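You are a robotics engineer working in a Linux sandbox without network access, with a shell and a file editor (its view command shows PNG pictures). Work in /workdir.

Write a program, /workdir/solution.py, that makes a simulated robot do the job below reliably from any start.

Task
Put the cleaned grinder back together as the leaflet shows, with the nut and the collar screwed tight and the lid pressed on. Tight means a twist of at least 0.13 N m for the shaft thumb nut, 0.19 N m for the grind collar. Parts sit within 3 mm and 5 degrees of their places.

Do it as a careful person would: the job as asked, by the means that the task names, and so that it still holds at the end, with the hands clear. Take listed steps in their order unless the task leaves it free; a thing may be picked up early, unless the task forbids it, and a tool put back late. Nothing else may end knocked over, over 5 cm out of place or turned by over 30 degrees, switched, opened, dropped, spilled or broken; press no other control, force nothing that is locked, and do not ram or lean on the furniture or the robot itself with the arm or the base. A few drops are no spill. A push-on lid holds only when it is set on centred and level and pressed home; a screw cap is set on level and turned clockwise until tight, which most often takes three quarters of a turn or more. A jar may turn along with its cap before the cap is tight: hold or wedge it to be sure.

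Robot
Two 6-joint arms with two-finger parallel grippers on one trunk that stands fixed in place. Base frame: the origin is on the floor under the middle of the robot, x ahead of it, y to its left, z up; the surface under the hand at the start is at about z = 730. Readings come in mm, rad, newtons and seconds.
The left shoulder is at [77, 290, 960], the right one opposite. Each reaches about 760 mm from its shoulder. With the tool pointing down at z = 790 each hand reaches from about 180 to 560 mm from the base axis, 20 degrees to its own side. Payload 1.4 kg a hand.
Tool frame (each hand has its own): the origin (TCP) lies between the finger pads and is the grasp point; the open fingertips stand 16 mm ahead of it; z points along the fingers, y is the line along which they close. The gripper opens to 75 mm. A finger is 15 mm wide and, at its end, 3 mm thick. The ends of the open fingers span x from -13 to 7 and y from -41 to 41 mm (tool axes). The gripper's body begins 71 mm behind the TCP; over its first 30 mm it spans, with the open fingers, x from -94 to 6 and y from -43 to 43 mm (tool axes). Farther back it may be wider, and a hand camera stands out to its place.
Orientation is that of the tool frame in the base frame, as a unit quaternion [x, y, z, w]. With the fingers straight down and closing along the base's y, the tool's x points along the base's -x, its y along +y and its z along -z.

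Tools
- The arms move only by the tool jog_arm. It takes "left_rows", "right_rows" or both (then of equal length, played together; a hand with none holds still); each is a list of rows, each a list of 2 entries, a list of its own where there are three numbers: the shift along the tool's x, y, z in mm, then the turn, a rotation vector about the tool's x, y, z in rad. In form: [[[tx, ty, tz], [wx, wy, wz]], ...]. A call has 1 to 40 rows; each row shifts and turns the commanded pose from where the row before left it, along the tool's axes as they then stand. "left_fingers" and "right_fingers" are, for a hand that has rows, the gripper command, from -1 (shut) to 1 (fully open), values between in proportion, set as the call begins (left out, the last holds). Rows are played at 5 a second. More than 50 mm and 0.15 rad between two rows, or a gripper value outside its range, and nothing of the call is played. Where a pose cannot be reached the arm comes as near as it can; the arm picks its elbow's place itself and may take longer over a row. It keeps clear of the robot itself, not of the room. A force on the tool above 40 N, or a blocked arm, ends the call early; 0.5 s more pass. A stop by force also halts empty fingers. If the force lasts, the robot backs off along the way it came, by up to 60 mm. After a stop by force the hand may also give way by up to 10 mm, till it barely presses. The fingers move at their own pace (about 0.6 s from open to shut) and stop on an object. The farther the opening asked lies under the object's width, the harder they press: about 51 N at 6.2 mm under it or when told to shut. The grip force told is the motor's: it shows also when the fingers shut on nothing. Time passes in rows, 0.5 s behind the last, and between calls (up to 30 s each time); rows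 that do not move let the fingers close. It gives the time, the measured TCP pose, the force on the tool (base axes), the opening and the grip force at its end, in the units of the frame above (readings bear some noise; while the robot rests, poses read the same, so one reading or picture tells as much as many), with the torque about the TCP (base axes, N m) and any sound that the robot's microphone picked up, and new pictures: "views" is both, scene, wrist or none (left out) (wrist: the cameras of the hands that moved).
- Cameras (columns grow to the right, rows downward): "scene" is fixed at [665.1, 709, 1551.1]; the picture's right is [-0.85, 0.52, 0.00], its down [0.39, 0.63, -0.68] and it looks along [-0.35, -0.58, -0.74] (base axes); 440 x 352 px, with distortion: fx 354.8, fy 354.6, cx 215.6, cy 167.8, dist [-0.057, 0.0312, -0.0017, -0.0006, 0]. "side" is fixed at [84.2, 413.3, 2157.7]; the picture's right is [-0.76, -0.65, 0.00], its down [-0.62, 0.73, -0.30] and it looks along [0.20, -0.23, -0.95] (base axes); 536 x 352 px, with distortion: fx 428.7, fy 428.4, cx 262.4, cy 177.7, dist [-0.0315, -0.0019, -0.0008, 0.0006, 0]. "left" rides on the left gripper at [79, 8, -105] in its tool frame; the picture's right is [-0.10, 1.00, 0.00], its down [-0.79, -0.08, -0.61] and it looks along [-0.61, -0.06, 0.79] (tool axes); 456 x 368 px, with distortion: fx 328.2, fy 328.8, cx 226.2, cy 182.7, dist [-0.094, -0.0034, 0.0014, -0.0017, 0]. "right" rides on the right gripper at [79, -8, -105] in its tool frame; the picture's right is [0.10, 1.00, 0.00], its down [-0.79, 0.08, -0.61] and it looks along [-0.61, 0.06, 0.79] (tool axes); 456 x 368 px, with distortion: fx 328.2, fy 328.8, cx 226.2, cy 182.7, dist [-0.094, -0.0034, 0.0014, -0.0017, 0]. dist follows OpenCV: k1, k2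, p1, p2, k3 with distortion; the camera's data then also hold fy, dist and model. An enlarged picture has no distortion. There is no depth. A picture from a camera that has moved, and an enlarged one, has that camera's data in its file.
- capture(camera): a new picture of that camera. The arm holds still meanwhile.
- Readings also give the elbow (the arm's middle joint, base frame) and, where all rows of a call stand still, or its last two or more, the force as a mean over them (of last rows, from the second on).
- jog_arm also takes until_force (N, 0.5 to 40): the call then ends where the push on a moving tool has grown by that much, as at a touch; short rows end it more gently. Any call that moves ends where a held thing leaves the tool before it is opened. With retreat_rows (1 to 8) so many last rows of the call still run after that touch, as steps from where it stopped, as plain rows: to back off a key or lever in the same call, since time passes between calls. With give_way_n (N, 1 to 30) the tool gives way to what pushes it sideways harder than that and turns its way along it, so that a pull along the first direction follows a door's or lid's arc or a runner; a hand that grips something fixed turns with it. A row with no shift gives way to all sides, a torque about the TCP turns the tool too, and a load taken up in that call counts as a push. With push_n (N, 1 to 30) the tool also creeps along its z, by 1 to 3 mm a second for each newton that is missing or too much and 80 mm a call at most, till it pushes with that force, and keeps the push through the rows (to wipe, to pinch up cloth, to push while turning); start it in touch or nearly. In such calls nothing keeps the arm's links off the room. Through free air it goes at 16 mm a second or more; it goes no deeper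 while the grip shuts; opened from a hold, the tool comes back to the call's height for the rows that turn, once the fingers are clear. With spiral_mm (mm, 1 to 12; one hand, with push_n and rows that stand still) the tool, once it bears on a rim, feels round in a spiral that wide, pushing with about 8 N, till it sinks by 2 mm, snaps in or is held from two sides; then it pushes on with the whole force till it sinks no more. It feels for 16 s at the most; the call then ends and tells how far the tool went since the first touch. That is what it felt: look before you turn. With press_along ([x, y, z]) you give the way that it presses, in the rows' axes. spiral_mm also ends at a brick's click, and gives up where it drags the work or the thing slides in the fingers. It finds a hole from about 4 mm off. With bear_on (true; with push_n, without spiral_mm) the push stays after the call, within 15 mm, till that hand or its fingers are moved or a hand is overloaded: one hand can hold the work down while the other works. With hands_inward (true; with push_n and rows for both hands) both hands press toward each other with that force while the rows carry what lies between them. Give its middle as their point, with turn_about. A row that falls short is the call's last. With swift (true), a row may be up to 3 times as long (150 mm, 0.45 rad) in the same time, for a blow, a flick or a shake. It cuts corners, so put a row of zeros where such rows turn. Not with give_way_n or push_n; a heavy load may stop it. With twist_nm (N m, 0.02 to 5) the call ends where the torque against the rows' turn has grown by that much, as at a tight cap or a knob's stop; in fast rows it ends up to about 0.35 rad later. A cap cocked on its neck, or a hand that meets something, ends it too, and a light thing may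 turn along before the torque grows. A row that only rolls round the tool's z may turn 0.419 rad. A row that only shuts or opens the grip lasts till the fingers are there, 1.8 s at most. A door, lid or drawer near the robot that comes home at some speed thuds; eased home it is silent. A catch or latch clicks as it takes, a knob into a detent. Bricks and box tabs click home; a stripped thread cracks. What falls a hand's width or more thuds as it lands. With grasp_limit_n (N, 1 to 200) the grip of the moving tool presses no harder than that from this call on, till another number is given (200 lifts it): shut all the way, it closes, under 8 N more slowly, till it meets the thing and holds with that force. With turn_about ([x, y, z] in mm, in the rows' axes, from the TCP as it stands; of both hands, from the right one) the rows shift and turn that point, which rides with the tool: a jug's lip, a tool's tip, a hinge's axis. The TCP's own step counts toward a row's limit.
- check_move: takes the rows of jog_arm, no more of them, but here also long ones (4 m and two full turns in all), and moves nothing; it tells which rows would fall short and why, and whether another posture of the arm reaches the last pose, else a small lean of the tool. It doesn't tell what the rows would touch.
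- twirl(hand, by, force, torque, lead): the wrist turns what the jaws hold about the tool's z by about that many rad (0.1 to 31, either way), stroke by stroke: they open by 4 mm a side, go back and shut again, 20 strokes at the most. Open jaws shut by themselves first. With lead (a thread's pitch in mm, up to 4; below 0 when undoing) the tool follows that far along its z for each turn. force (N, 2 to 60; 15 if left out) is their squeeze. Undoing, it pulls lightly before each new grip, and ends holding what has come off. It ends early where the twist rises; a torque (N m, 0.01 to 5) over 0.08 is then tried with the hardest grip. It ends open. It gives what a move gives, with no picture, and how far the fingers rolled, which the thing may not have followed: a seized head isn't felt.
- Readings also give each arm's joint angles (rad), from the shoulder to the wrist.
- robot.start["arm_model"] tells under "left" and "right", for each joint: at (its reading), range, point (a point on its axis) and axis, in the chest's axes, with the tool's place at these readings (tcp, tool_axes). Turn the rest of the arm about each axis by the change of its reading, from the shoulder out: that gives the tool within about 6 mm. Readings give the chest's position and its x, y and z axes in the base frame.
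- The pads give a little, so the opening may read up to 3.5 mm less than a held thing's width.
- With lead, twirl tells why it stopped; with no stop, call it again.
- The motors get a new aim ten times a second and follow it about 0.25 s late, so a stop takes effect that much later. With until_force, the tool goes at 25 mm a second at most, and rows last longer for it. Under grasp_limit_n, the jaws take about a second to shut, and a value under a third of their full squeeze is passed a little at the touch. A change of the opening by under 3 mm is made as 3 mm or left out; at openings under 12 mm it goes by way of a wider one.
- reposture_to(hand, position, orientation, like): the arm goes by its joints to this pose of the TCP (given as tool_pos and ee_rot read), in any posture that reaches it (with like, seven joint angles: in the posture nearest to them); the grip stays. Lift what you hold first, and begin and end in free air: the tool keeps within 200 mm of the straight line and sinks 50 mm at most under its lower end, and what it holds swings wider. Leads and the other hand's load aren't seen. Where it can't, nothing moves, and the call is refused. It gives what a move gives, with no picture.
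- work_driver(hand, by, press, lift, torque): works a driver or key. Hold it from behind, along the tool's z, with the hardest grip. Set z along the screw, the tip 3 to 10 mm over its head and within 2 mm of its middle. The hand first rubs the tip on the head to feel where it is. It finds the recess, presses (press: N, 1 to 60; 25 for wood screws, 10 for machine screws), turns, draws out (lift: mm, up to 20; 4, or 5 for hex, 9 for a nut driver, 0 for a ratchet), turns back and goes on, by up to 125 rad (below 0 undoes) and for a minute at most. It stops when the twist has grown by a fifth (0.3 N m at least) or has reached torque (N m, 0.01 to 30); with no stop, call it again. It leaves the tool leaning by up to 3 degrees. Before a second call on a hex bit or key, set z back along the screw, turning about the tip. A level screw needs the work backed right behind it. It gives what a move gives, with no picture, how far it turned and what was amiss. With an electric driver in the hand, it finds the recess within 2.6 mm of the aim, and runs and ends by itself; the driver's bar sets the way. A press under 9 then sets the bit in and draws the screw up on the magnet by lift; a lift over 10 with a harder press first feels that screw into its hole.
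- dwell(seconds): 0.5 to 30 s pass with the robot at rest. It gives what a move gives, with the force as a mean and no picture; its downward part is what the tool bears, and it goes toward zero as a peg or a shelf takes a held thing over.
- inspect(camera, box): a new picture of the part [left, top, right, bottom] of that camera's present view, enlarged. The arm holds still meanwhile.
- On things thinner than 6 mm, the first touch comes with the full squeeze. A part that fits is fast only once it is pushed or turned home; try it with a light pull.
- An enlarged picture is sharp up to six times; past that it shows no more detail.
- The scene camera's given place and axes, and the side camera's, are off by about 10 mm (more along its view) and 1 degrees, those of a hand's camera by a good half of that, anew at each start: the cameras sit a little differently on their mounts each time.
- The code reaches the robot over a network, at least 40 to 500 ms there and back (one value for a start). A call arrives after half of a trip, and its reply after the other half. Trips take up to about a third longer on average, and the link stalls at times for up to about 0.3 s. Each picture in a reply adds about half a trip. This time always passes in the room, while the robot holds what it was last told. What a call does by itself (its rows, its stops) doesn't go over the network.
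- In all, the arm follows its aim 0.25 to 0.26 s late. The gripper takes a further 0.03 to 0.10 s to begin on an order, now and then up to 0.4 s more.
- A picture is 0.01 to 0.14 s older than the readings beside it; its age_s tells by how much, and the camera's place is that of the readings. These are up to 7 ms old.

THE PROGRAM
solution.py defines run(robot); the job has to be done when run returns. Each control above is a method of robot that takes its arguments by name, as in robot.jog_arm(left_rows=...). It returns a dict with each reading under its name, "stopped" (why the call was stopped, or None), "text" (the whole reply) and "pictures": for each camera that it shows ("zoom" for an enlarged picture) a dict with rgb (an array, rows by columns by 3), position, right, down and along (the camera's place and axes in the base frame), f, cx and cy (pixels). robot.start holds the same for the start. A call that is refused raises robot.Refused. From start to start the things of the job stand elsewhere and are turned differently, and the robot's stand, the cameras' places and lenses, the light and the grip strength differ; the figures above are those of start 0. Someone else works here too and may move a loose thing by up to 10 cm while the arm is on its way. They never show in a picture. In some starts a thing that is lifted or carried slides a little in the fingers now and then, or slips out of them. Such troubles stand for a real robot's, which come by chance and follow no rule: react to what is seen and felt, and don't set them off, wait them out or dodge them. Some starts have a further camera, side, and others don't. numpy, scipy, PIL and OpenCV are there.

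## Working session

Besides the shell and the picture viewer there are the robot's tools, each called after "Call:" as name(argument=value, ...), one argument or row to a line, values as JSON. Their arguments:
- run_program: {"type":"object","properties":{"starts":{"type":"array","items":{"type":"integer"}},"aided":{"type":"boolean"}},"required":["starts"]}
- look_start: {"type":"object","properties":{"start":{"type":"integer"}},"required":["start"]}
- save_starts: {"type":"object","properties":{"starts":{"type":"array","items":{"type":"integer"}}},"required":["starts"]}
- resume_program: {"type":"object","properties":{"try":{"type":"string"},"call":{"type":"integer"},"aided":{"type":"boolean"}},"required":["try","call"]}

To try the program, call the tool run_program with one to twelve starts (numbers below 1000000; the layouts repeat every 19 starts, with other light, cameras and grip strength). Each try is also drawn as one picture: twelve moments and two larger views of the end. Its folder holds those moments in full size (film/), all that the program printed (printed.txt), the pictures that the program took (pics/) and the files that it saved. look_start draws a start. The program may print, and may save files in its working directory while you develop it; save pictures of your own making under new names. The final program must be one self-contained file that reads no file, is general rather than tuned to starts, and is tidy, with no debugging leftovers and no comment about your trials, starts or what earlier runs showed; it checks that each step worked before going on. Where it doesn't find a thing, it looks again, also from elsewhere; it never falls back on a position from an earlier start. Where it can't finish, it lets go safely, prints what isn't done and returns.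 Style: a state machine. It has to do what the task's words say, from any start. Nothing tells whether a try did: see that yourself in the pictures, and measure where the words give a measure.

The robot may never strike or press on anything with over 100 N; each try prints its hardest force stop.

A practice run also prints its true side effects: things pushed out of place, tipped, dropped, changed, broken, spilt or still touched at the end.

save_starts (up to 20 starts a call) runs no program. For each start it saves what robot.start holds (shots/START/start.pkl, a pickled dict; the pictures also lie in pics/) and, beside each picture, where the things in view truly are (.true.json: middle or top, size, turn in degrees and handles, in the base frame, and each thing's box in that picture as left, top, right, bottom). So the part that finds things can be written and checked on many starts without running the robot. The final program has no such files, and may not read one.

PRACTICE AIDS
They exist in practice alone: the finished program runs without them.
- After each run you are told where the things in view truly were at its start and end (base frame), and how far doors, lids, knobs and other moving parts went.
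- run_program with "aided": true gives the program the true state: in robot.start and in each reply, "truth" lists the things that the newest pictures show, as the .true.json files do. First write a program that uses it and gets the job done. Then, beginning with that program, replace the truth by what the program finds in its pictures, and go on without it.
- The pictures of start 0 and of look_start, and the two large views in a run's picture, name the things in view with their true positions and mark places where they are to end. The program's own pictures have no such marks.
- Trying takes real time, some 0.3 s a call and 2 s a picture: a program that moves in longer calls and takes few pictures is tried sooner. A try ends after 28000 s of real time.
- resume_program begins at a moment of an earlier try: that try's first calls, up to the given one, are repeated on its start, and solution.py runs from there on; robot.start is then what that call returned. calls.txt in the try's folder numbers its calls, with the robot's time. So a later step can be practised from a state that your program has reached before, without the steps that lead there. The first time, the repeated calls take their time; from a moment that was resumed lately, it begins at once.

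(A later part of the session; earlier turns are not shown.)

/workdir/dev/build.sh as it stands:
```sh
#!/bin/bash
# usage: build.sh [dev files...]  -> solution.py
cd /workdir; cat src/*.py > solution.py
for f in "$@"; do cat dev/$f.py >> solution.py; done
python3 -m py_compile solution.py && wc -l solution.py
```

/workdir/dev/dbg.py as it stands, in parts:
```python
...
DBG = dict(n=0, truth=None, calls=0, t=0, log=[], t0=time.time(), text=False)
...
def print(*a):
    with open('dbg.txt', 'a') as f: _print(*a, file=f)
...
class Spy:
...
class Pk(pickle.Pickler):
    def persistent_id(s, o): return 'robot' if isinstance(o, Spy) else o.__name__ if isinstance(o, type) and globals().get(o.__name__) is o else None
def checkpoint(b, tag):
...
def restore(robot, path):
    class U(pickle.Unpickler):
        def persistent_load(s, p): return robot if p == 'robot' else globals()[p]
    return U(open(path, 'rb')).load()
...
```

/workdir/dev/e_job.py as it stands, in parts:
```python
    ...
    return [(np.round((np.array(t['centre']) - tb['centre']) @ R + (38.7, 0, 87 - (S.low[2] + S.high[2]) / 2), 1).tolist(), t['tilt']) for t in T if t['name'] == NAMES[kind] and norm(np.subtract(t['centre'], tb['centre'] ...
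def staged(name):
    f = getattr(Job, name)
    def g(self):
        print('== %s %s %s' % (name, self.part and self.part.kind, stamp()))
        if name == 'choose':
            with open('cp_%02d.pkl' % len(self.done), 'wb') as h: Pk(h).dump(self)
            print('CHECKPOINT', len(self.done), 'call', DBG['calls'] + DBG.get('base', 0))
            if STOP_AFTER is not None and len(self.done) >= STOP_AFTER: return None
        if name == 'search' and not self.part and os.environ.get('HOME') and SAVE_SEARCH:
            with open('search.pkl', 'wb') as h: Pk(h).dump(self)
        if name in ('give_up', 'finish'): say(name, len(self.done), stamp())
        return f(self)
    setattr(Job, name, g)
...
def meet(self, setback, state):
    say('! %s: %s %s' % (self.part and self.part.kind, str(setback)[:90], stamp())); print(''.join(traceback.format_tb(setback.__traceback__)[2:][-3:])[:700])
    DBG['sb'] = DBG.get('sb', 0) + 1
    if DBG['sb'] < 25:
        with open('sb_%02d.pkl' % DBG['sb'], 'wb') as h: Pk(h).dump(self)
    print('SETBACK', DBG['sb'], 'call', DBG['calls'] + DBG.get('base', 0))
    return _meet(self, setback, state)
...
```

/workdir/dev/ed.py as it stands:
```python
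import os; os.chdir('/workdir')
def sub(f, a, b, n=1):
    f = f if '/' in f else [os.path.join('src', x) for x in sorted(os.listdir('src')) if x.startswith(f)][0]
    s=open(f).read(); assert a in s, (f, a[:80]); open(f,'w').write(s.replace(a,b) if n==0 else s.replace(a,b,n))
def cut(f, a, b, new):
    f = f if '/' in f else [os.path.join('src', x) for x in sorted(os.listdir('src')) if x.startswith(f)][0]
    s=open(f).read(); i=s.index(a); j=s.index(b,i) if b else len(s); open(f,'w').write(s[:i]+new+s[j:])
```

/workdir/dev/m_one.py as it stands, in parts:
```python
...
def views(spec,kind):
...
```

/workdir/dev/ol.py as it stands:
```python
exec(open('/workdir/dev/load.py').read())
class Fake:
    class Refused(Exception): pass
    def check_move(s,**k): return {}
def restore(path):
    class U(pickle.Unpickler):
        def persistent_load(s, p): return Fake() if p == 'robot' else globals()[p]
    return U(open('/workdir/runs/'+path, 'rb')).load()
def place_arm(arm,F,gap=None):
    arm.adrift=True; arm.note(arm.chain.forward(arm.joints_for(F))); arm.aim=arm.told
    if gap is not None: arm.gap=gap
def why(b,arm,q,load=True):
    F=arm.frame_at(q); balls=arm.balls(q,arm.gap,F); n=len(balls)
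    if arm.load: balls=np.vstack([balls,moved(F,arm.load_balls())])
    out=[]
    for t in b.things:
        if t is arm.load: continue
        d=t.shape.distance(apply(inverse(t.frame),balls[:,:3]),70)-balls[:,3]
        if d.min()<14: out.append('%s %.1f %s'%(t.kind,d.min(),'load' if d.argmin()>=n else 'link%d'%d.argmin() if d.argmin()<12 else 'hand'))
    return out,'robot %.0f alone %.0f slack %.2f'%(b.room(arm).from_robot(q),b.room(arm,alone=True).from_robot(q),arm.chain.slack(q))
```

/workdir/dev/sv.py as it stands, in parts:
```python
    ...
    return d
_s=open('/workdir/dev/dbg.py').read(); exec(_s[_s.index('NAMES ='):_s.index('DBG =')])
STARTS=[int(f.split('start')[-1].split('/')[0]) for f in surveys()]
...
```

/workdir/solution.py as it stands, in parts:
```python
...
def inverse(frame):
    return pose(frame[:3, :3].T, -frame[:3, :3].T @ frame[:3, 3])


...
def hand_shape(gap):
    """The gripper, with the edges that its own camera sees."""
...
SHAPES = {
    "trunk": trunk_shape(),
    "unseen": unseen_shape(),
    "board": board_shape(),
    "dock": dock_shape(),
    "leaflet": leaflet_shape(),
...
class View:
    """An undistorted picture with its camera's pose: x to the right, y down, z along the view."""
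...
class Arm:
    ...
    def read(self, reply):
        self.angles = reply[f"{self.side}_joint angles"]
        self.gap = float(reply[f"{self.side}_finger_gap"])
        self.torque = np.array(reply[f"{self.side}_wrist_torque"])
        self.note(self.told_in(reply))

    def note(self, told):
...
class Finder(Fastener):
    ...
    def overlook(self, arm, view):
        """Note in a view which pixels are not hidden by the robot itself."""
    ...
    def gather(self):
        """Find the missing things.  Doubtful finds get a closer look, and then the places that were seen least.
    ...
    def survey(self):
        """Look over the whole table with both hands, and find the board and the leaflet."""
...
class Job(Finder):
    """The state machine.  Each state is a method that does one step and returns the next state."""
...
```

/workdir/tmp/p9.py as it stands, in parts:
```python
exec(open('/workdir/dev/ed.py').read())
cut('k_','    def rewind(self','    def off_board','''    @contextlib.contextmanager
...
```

Call:
run_program(
  starts=[0,1,2,4,5,7,10,12],
  aided=true,
)

```text
start 0: the program ran to its end; ended at 61 s after 64 calls; force stops 0; side effects: none; picture: runs/039_start0/film.png
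truly, at the start (base frame, mm): blue grinder body middle [488.0, 5.0, 827.0], turned 82.0 degrees; catch cup middle [401.0, 115.0, 769.0], turned -82.0 degrees; grinder chute middle [319.0, 210.0, 757.0], turned -172.0 degrees; brass sweeper middle [320.0, 375.0, 746.0], turned 147.0 degrees; cone burr middle [455.0, 465.0, 738.0], turned -162.0 degrees; white spacer middle [414.0, 368.0, 750.0], turned -89.0 degrees; carrier spring middle [436.0, 204.0, 747.0], turned 21.0 degrees; carrier spring middle [381.0, 213.0, 747.0], turned 127.0 degrees; carrier spring middle [420.0, 168.0, 747.0], turned 62.0 degrees; red burr carrier middle [509.0, 194.0, 752.0], turned -105.0 degrees; ring burr middle [599.0, 362.0, 750.0], turned 119.0 degrees; orange bean guard middle [535.0, -393.0, 755.0], turned -7.0 degrees; blue hopper middle [407.0, -345.0, 758.0], turned 101.0 degrees; rubber bellows middle [596.0, -112.0, 759.0], turned -8.0 degrees; shaft thumb nut middle [499.0, 344.0, 746.0], turned -7.0 degrees; grind collar middle [379.0, -141.0, 762.0], turned 137.0 degrees
truly, at the end (base frame, mm): blue grinder body middle [488.0, 5.0, 827.0], turned 82.0 degrees; catch cup middle [401.0, 115.0, 769.0], turned -82.0 degrees; grinder chute middle [319.0, 210.0, 757.0], turned -172.0 degrees; brass sweeper middle [320.0, 375.0, 746.0], turned 147.0 degrees; cone burr middle [455.0, 465.0, 738.0], turned -162.0 degrees; white spacer middle [414.0, 368.0, 750.0], turned -89.0 degrees; carrier spring middle [436.0, 204.0, 747.0], turned 21.0 degrees; carrier spring middle [381.0, 213.0, 747.0], turned 127.0 degrees; carrier spring middle [420.0, 168.0, 747.0], turned 62.0 degrees; red burr carrier middle [509.0, 194.0, 752.0], turned -105.0 degrees; ring burr middle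 [599.0, 362.0, 750.0], turned 119.0 degrees; orange bean guard middle [535.0, -393.0, 755.0], turned -7.0 degrees; blue hopper middle [407.0, -345.0, 758.0], turned 101.0 degrees; rubber bellows middle [596.0, -112.0, 759.0], turned -8.0 degrees; shaft thumb nut middle [499.0, 344.0, 746.0], turned -7.0 degrees; grind collar middle [379.0, -141.0, 762.0], turned 137.0 degrees
AttributeError: Can't get local object 'Shape.hull.<locals>.<lambda>'
[c64 t60 r55]

start 1: the program ran to its end; ended at 70 s after 64 calls; force stops 0; side effects: none; picture: runs/039_start1/film.png
truly, at the start (base frame, mm): blue grinder body middle [506.0, -80.0, 827.0], turned 85.0 degrees; catch cup middle [453.0, 53.0, 769.0], turned -115.0 degrees; grinder chute middle [649.0, 15.0, 757.0], turned -4.0 degrees; brass sweeper middle [427.0, 218.0, 746.0], turned -147.0 degrees; cone burr middle [379.0, 394.0, 738.0], turned -122.0 degrees; white spacer middle [477.0, 319.0, 750.0], turned -90.0 degrees; carrier spring middle [550.0, 28.0, 747.0], turned 59.0 degrees; carrier spring middle [520.0, 150.0, 747.0], turned 94.0 degrees; carrier spring middle [555.0, 172.0, 747.0], turned 82.0 degrees; red burr carrier middle [598.0, 114.0, 752.0], turned -90.0 degrees; ring burr middle [629.0, 206.0, 751.0], turned 149.0 degrees; orange bean guard middle [327.0, -365.0, 752.0], turned -28.0 degrees; blue hopper middle [496.0, -428.0, 758.0], turned 83.0 degrees; rubber bellows middle [639.0, -256.0, 759.0], turned -32.0 degrees; shaft thumb nut middle [537.0, 375.0, 736.0], turned -30.0 degrees; grind collar middle [498.0, -232.0, 762.0], turned 31.0 degrees
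truly, at the end (base frame, mm): blue grinder body middle [506.0, -80.0, 827.0], turned 85.0 degrees; catch cup middle [453.0, 53.0, 769.0], turned -115.0 degrees; grinder chute middle [649.0, 15.0, 757.0], turned -4.0 degrees; brass sweeper middle [427.0, 218.0, 746.0], turned -147.0 degrees; cone burr middle [379.0, 394.0, 738.0], turned -122.0 degrees; white spacer middle [477.0, 319.0, 750.0], turned -90.0 degrees; carrier spring middle [550.0, 28.0, 747.0], turned 59.0 degrees; carrier spring middle [520.0, 150.0, 747.0], turned 94.0 degrees; carrier spring middle [555.0, 172.0, 747.0], turned 82.0 degrees; red burr carrier middle [598.0, 114.0, 752.0], turned -90.0 degrees; ring burr middle [629.0, 206.0, 751.0], turned 149.0 degrees; orange bean guard middle [327.0, -365.0, 752.0], turned -28.0 degrees; blue hopper middle [496.0, -428.0, 758.0], turned 83.0 degrees; rubber bellows middle [639.0, -256.0, 759.0], turned -32.0 degrees; shaft thumb nut middle [537.0, 375.0, 736.0], turned -30.0 degrees; grind collar middle [498.0, -232.0, 762.0], turned 31.0 degrees
AttributeError: Can't get local object 'Shape.hull.<locals>.<lambda>'
[c64 t68 r64]

start 2: the program ran to its end; ended at 71 s after 64 calls; force stops 0; side effects: none; picture: runs/039_start2/film.png
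truly, at the start (base frame, mm): blue grinder body middle [336.0, -18.0, 822.0], turned -105.0 degrees; catch cup middle [499.0, 49.0, 769.0], turned -75.0 degrees; grinder chute middle [257.0, 111.0, 741.0], turned -151.0 degrees; brass sweeper middle [609.0, 326.0, 746.0], turned 51.0 degrees; cone burr middle [598.0, 236.0, 748.0], turned -168.0 degrees; white spacer middle [430.0, 370.0, 750.0], turned -90.0 degrees; carrier spring middle [426.0, 240.0, 747.0], turned 47.0 degrees; carrier spring middle [488.0, 166.0, 747.0], turned -54.0 degrees; carrier spring middle [435.0, 164.0, 747.0], turned -15.0 degrees; red burr carrier middle [550.0, 165.0, 752.0], turned -90.0 degrees; ring burr middle [482.0, 381.0, 751.0], turned 176.0 degrees; orange bean guard middle [603.0, -283.0, 755.0], turned -24.0 degrees; blue hopper middle [324.0, -309.0, 758.0], turned -168.0 degrees; rubber bellows middle [479.0, -175.0, 759.0], turned 61.0 degrees; shaft thumb nut middle [547.0, 401.0, 746.0], turned -128.0 degrees; grind collar middle [365.0, -155.0, 762.0], turned -90.0 degrees
truly, at the end (base frame, mm): blue grinder body middle [336.0, -18.0, 822.0], turned -105.0 degrees; catch cup middle [499.0, 49.0, 769.0], turned -75.0 degrees; grinder chute middle [257.0, 111.0, 741.0], turned -151.0 degrees; brass sweeper middle [609.0, 326.0, 746.0], turned 51.0 degrees; cone burr middle [598.0, 236.0, 748.0], turned -168.0 degrees; white spacer middle [430.0, 370.0, 750.0], turned -90.0 degrees; carrier spring middle [426.0, 240.0, 747.0], turned 47.0 degrees; carrier spring middle [488.0, 166.0, 747.0], turned -54.0 degrees; carrier spring middle [435.0, 164.0, 747.0], turned -15.0 degrees; red burr carrier middle [550.0, 165.0, 752.0], turned -90.0 degrees; ring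 burr middle [482.0, 381.0, 751.0], turned 176.0 degrees; orange bean guard middle [603.0, -283.0, 755.0], turned -24.0 degrees; blue hopper middle [324.0, -309.0, 758.0], turned -168.0 degrees; rubber bellows middle [479.0, -175.0, 759.0], turned 61.0 degrees; shaft thumb nut middle [547.0, 401.0, 746.0], turned -128.0 degrees; grind collar middle [365.0, -155.0, 762.0], turned -90.0 degrees
AttributeError: Can't get local object 'Shape.hull.<locals>.<lambda>'
[c64 t69 r64]

start 4: the program ran to its end; ended at 85 s after 64 calls; force stops 0; side effects: none; picture: runs/039_start4/film.png
truly, at the start (base frame, mm): blue grinder body middle [545.0, -17.0, 827.0], turned -114.0 degrees; catch cup middle [450.0, 125.0, 769.0], turned -90.0 degrees; grinder chute middle [444.0, 210.0, 761.0], turned -90.0 degrees; brass sweeper middle [634.0, 361.0, 746.0], turned -16.0 degrees; cone burr middle [411.0, 303.0, 748.0], turned -30.0 degrees; white spacer middle [530.0, 370.0, 750.0], turned -90.0 degrees; carrier spring middle [479.0, 170.0, 747.0], turned -164.0 degrees; carrier spring middle [525.0, 143.0, 747.0], turned 38.0 degrees; carrier spring middle [530.0, 249.0, 747.0], turned -83.0 degrees; red burr carrier middle [594.0, 188.0, 752.0], turned -7.0 degrees; ring burr middle [467.0, 458.0, 741.0], turned -64.0 degrees; orange bean guard middle [447.0, -292.0, 755.0], turned 88.0 degrees; blue hopper middle [408.0, -414.0, 758.0], turned -35.0 degrees; rubber bellows middle [690.0, -176.0, 759.0], turned 77.0 degrees; shaft thumb nut middle [408.0, 244.0, 746.0], turned -179.0 degrees; grind collar middle [454.0, -203.0, 762.0], turned 92.0 degrees
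truly, at the end (base frame, mm): blue grinder body middle [545.0, -17.0, 827.0], turned -114.0 degrees; catch cup middle [450.0, 125.0, 769.0], turned -90.0 degrees; grinder chute middle [444.0, 210.0, 761.0], turned -90.0 degrees; brass sweeper middle [634.0, 361.0, 746.0], turned -16.0 degrees; cone burr middle [411.0, 303.0, 748.0], turned -30.0 degrees; white spacer middle [530.0, 370.0, 750.0], turned -90.0 degrees; carrier spring middle [479.0, 170.0, 747.0], turned -164.0 degrees; carrier spring middle [525.0, 143.0, 747.0], turned 38.0 degrees; red burr carrier middle [594.0, 188.0, 752.0], turned -7.0 degrees; ring burr middle [467.0, 458.0, 741.0], turned -64.0 degrees; orange bean guard middle [447.0, -292.0, 755.0], turned 88.0 degrees; blue hopper middle [408.0, -414.0, 758.0], turned -35.0 degrees; rubber bellows middle [690.0, -176.0, 759.0], turned 77.0 degrees; shaft thumb nut middle [408.0, 244.0, 746.0], turned -179.0 degrees; grind collar middle [454.0, -203.0, 762.0], turned 92.0 degrees; walnut bellows lid middle [562.0, -280.0, 749.0], turned -178.0 degrees
AttributeError: Can't get local object 'Shape.hull.<locals>.<lambda>'
[c64 t82 r67]

start 5: the program ran to its end; ended at 74 s after 64 calls; force stops 0; side effects: none; picture: runs/039_start5/film.png
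truly, at the start (base frame, mm): blue grinder body middle [477.0, 45.0, 827.0], turned -90.0 degrees; catch cup middle [429.0, 161.0, 769.0], turned -138.0 degrees; grinder chute middle [302.0, 195.0, 741.0], turned -177.0 degrees; brass sweeper middle [344.0, 427.0, 746.0], turned -87.0 degrees; cone burr middle [566.0, 398.0, 748.0], turned 152.0 degrees; white spacer middle [480.0, 420.0, 750.0], turned -90.0 degrees; carrier spring middle [544.0, 217.0, 747.0], turned -147.0 degrees; carrier spring middle [476.0, 265.0, 747.0], turned -15.0 degrees; carrier spring middle [481.0, 300.0, 747.0], turned 26.0 degrees; red burr carrier middle [591.0, 156.0, 752.0], turned 93.0 degrees; ring burr middle [446.0, 487.0, 746.0], turned -177.0 degrees; orange bean guard middle [614.0, -284.0, 755.0], turned 63.0 degrees; blue hopper middle [381.0, -303.0, 758.0], turned -18.0 degrees; rubber bellows middle [523.0, -169.0, 759.0], turned -166.0 degrees; shaft thumb nut middle [508.0, 522.0, 736.0], turned 24.0 degrees; grind collar middle [415.0, -105.0, 762.0], turned -90.0 degrees
truly, at the end (base frame, mm): blue grinder body middle [477.0, 45.0, 827.0], turned -90.0 degrees; catch cup middle [429.0, 161.0, 769.0], turned -138.0 degrees; grinder chute middle [302.0, 195.0, 741.0], turned -177.0 degrees; brass sweeper middle [344.0, 427.0, 746.0], turned -87.0 degrees; cone burr middle [566.0, 398.0, 748.0], turned 152.0 degrees; white spacer middle [480.0, 420.0, 750.0], turned -90.0 degrees; carrier spring middle [544.0, 217.0, 747.0], turned -147.0 degrees; carrier spring middle [476.0, 265.0, 747.0], turned -15.0 degrees; carrier spring middle [481.0, 300.0, 747.0], turned 26.0 degrees; red burr carrier middle [591.0, 156.0, 752.0], turned 93.0 degrees; ring burr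 middle [446.0, 487.0, 746.0], turned -177.0 degrees; orange bean guard middle [614.0, -284.0, 755.0], turned 63.0 degrees; blue hopper middle [381.0, -303.0, 758.0], turned -18.0 degrees; rubber bellows middle [523.0, -169.0, 759.0], turned -166.0 degrees; shaft thumb nut middle [508.0, 522.0, 736.0], turned 24.0 degrees; grind collar middle [415.0, -105.0, 762.0], turned -90.0 degrees
AttributeError: Can't get local object 'Shape.hull.<locals>.<lambda>'
[c64 t72 r63]

start 7: the program ran to its end; ended at 62 s after 64 calls; force stops 0; side effects: none; picture: runs/039_start7/film.png
truly, at the start (base frame, mm): blue grinder body middle [313.0, -20.0, 827.0], turned -91.0 degrees; catch cup middle [318.0, 86.0, 769.0], turned -47.0 degrees; grinder chute middle [207.0, 203.0, 757.0], turned 138.0 degrees; brass sweeper middle [211.0, 424.0, 736.0], turned 117.0 degrees; cone burr middle [363.0, 276.0, 748.0], turned -31.0 degrees; white spacer middle [325.0, 355.0, 750.0], turned -91.0 degrees; carrier spring middle [417.0, 77.0, 747.0], turned -23.0 degrees; carrier spring middle [279.0, 237.0, 747.0], turned 149.0 degrees; carrier spring middle [391.0, 110.0, 747.0], turned 26.0 degrees; red burr carrier middle [349.0, 179.0, 752.0], turned -88.0 degrees; ring burr middle [348.0, 426.0, 741.0], turned -57.0 degrees; orange bean guard middle [182.0, -314.0, 755.0], turned -90.0 degrees; blue hopper middle [266.0, -391.0, 758.0], turned 19.0 degrees; rubber bellows middle [420.0, -240.0, 759.0], turned -74.0 degrees; shaft thumb nut middle [422.0, 291.0, 746.0], turned -173.0 degrees; grind collar middle [280.0, -165.0, 762.0], turned 176.0 degrees
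truly, at the end (base frame, mm): blue grinder body middle [313.0, -20.0, 827.0], turned -91.0 degrees; catch cup middle [318.0, 86.0, 769.0], turned -47.0 degrees; grinder chute middle [207.0, 203.0, 757.0], turned 138.0 degrees; brass sweeper middle [211.0, 424.0, 736.0], turned 117.0 degrees; cone burr middle [363.0, 276.0, 748.0], turned -31.0 degrees; white spacer middle [325.0, 355.0, 750.0], turned -91.0 degrees; carrier spring middle [417.0, 77.0, 747.0], turned -23.0 degrees; carrier spring middle [279.0, 237.0, 747.0], turned 149.0 degrees; carrier spring middle [391.0, 110.0, 747.0], turned 26.0 degrees; red burr carrier middle [349.0, 179.0, 752.0], turned -88.0 degrees; ring burr middle [348.0, 426.0, 741.0], turned -57.0 degrees; orange bean guard middle [182.0, -314.0, 755.0], turned -90.0 degrees; blue hopper middle [266.0, -391.0, 758.0], turned 19.0 degrees; rubber bellows middle [420.0, -240.0, 759.0], turned -74.0 degrees; shaft thumb nut middle [422.0, 291.0, 746.0], turned -173.0 degrees; grind collar middle [280.0, -165.0, 762.0], turned 176.0 degrees
AttributeError: Can't get local object 'Shape.hull.<locals>.<lambda>'
[c64 t61 r60]

start 10: the program ran to its end; ended at 66 s after 64 calls; force stops 0; side effects: none; picture: runs/039_start10/film.png
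truly, at the start (base frame, mm): blue grinder body middle [477.0, -5.0, 827.0], turned -90.0 degrees; catch cup middle [447.0, 97.0, 769.0], turned 12.0 degrees; grinder chute middle [677.0, 65.0, 744.0], turned 138.0 degrees; brass sweeper middle [335.0, 370.0, 744.0], turned -123.0 degrees; cone burr middle [548.0, 441.0, 738.0], turned 43.0 degrees; white spacer middle [480.0, 370.0, 750.0], turned -90.0 degrees; carrier spring middle [467.0, 237.0, 747.0], turned 180.0 degrees; carrier spring middle [432.0, 213.0, 747.0], turned -41.0 degrees; carrier spring middle [505.0, 198.0, 747.0], turned 170.0 degrees; red burr carrier middle [575.0, 115.0, 752.0], turned 21.0 degrees; ring burr middle [348.0, 451.0, 741.0], turned -147.0 degrees; orange bean guard middle [331.0, -258.0, 752.0], turned 163.0 degrees; blue hopper middle [636.0, -331.0, 758.0], turned 169.0 degrees; rubber bellows middle [670.0, -220.0, 757.0], turned 101.0 degrees; shaft thumb nut middle [553.0, 374.0, 746.0], turned 9.0 degrees; grind collar middle [415.0, -155.0, 762.0], turned -90.0 degrees
truly, at the end (base frame, mm): blue grinder body middle [477.0, -5.0, 827.0], turned -90.0 degrees; catch cup middle [447.0, 97.0, 769.0], turned 12.0 degrees; grinder chute middle [677.0, 65.0, 744.0], turned 138.0 degrees; brass sweeper middle [335.0, 370.0, 744.0], turned -123.0 degrees; cone burr middle [548.0, 441.0, 738.0], turned 43.0 degrees; white spacer middle [480.0, 370.0, 750.0], turned -90.0 degrees; carrier spring middle [467.0, 237.0, 747.0], turned 180.0 degrees; carrier spring middle [432.0, 213.0, 747.0], turned -41.0 degrees; carrier spring middle [505.0, 198.0, 747.0], turned 170.0 degrees; red burr carrier middle [575.0, 115.0, 752.0], turned 21.0 degrees; ring burr middle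 [348.0, 451.0, 741.0], turned -147.0 degrees; orange bean guard middle [331.0, -258.0, 752.0], turned 163.0 degrees; blue hopper middle [636.0, -331.0, 758.0], turned 169.0 degrees; rubber bellows middle [670.0, -220.0, 757.0], turned 101.0 degrees; shaft thumb nut middle [553.0, 374.0, 746.0], turned 9.0 degrees; grind collar middle [415.0, -155.0, 762.0], turned -90.0 degrees
AttributeError: Can't get local object 'Shape.hull.<locals>.<lambda>'
[c64 t64 r62]

start 12: the program ran to its end; ended at 52 s after 64 calls; force stops 0; side effects: none; picture: runs/039_start12/film.png
truly, at the start (base frame, mm): blue grinder body middle [282.0, -138.0, 827.0], turned 86.0 degrees; catch cup middle [332.0, 129.0, 769.0], turned 171.0 degrees; grinder chute middle [178.0, -26.0, 741.0], turned -30.0 degrees; brass sweeper middle [426.0, 234.0, 746.0], turned 159.0 degrees; cone burr middle [337.0, 191.0, 748.0], turned -176.0 degrees; white spacer middle [336.0, 267.0, 750.0], turned -90.0 degrees; carrier spring middle [306.0, 38.0, 747.0], turned 119.0 degrees; carrier spring middle [408.0, -20.0, 747.0], turned -32.0 degrees; carrier spring middle [294.0, 76.0, 747.0], turned 162.0 degrees; red burr carrier middle [452.0, 78.0, 752.0], turned -54.0 degrees; ring burr middle [381.0, 323.0, 748.0], turned 98.0 degrees; orange bean guard middle [186.0, -364.0, 752.0], turned 139.0 degrees; blue hopper middle [314.0, -540.0, 755.0], turned -31.0 degrees; rubber bellows middle [486.0, -256.0, 759.0], turned 64.0 degrees; shaft thumb nut middle [200.0, 197.0, 746.0], turned 97.0 degrees; grind collar middle [272.0, -258.0, 762.0], turned -90.0 degrees
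truly, at the end (base frame, mm): blue grinder body middle [282.0, -138.0, 827.0], turned 86.0 degrees; catch cup middle [332.0, 129.0, 769.0], turned 171.0 degrees; grinder chute middle [178.0, -26.0, 741.0], turned -30.0 degrees; brass sweeper middle [426.0, 234.0, 746.0], turned 159.0 degrees; cone burr middle [337.0, 191.0, 748.0], turned -176.0 degrees; white spacer middle [336.0, 267.0, 750.0], turned -90.0 degrees; carrier spring middle [306.0, 38.0, 747.0], turned 119.0 degrees; carrier spring middle [408.0, -20.0, 747.0], turned -32.0 degrees; carrier spring middle [294.0, 76.0, 747.0], turned 162.0 degrees; red burr carrier middle [452.0, 78.0, 752.0], turned -54.0 degrees; ring burr middle [381.0, 323.0, 748.0], turned 98.0 degrees; orange bean guard middle [186.0, -364.0, 752.0], turned 139.0 degrees; blue hopper middle [314.0, -540.0, 755.0], turned -31.0 degrees; rubber bellows middle [486.0, -256.0, 759.0], turned 64.0 degrees; shaft thumb nut middle [200.0, 197.0, 746.0], turned 97.0 degrees; grind collar middle [272.0, -258.0, 762.0], turned -90.0 degrees
AttributeError: Can't get local object 'Shape.hull.<locals>.<lambda>'
[c64 t52 r51]
```

```bash
cd /workdir && rm -rf runs/039_* && python3 - <<'E'
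exec(open('/workdir/dev/ed.py').read())
sub('dev/dbg.py',"def persistent_id(s, o): return 'robot' if isinstance(o, Spy) else","def persistent_id(s, o): return 'robot' if isinstance(o, Spy) else (('trunk' if o is SHAPES['trunk'] else 'hand') + '!') if isinstance(o, Shape) else")
sub('dev/dbg.py',"return robot if p == 'robot' else globals()[p]","return robot if p == 'robot' else SHAPES['trunk'] if p == 'trunk!' else hand_shape(0) if p == 'hand!' else globals()[p]")
sub('dev/ol.py',"return Fake() if p == 'robot' else globals()[p]","return Fake() if p == 'robot' else SHAPES['trunk'] if p == 'trunk!' else hand_shape(0) if p == 'hand!' else globals()[p]")
s=open('dev/e_job.py').read()
s=s.replace("with open('sb_%02d.pkl' % DBG['sb'], 'wb') as h: Pk(h).dump(self)","dump(self, 'sb_%02d.pkl' % DBG['sb'])").replace("with open('search.pkl', 'wb') as h: Pk(h).dump(self)","dump(self, 'search.pkl')").replace("with open('cp_%02d.pkl' % len(self.done), 'wb') as h: Pk(h).dump(self)","dump(self, 'cp_%02d.pkl' % len(self.done))").replace(" and os.environ.get('HOME')","")
s=s.replace("def staged(name):","def dump(b, path):\n    try:\n        with open(path, 'wb') as h: Pk(h).dump(b)\n    except Exception as e: print('DUMP FAILED', e)\ndef staged(name):")
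open('dev/e_job.py','w').write(s)
E
dev/build.sh dbg e_common e_job x; mkdir -p /tmp/w && cd /tmp/w && export OMP_NUM_THREADS=1 OPENBLAS_NUM_THREADS=1; cat > t.py <<'E'
exec(open('/workdir/solution.py').read())
import glob
d=pickle.load(open(sorted(glob.glob('/workdir/runs/*start3/survey.pkl'))[-1],'rb'))
class Fake:
    class Refused(Exception): pass
    def __init__(s,start): s.start=start
    def check_move(s,**k): return {}
b=Job(Spy(Fake(d['start']))); views=[]
for e in d['views']:
    arm=b.arms[e['side']=='right']; arm.read(e['reply']); T=e['told']
    v=View(dict(rgb=cv2.imdecode(e['png'],1),f=e['f'],cx=e['cx'],cy=e['cy'],position=T[:3,3],right=T[:3,0],down=T[:3,1],along=T[:3,2])); v.arm=arm
    arm.note(T@inverse(arm.camera.anchor)); v.frame=arm.camera.frame; views.append(b.overlook(arm,v))
it=iter(views); b.view_from=lambda *a: next(it); b.park=lambda a: None
b.survey(); del b.view_from, b.park
dump(b,'s.pkl'); b=restore(b.robot,'s.pkl')
b.peer=lambda p,v: print('peer',p)
try: b.gather()
except Setback as e: print(e)
E
rm -f dbg.txt; time python3 t.py; cut -c1-100 dbg.txt | grep -v pic| head -40; ls -la s.pkl
```

```text
2916 solution.py
   locate body 0.74 shown 4.1 at [328.65  81.93 790.  ] 4.9s
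   locate carrier 0.72 shown 5.0 at [485. 225. 752.] 1.1s
   locate hopper 0.52 shown 5.5 at [ 310. -310.  758.] 1.0s
   locate guard 0.69 shown 4.7 at [ 545. -205.  750.] 0.8s
   locate collar 0.56 shown 4.9 at [465.   15.  762.5] 1.0s
   locate bellows 0.45 shown 5.4 at [ 410. -105.  759.] 1.9s
   locate cup 0.51 shown 6.4 at [345. 210. 792.] 0.8s
   locate lid 0.49 shown 5.7 at [ 380. -215.  749.] 0.6s
   locate ring 0.70 shown 2.3 at [445. 525. 741.] 1.3s
   locate chute 0.25 shown 5.3 at [420. -85. 755.] 9.6s
   locate sweeper 0.79 shown 3.0 at [310. 600. 736.] 0.5s
   locate cone 0.68 shown 2.9 at [230.  360.  738.6] 0.4s
   locate nut 0.76 shown 5.6 at [340.   430.   745.92] 0.6s
   locate spacer 0.76 shown 5.1 at [385.  475.  741.9] 0.9s
   locate spring 0.66 shown 5.2 at [435. 225. 747.] 0.9s
   locate spring 0.64 shown 5.8 at [450. 340. 747.] 0.7s
   locate spring 0.63 shown 5.6 at [500. 285. 747.] 0.8s
peer [ 410. -105.  759.]
   locate bellows 0.39 shown 6.1 at [ 415. -105.  759.] 2.4s
   locate chute 0.58 shown 5.4 at [260. 250. 755.] 12.3s
peer [ 415. -105.  759.]
   locate bellows 0.39 shown 6.1 at [ 415. -105.  759.] 1.9s
-rw-r--r-- 1 agent agent 66204077 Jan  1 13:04 s.pkl
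real	1m0.822s
user	0m59.904s
sys	0m0.400s
```

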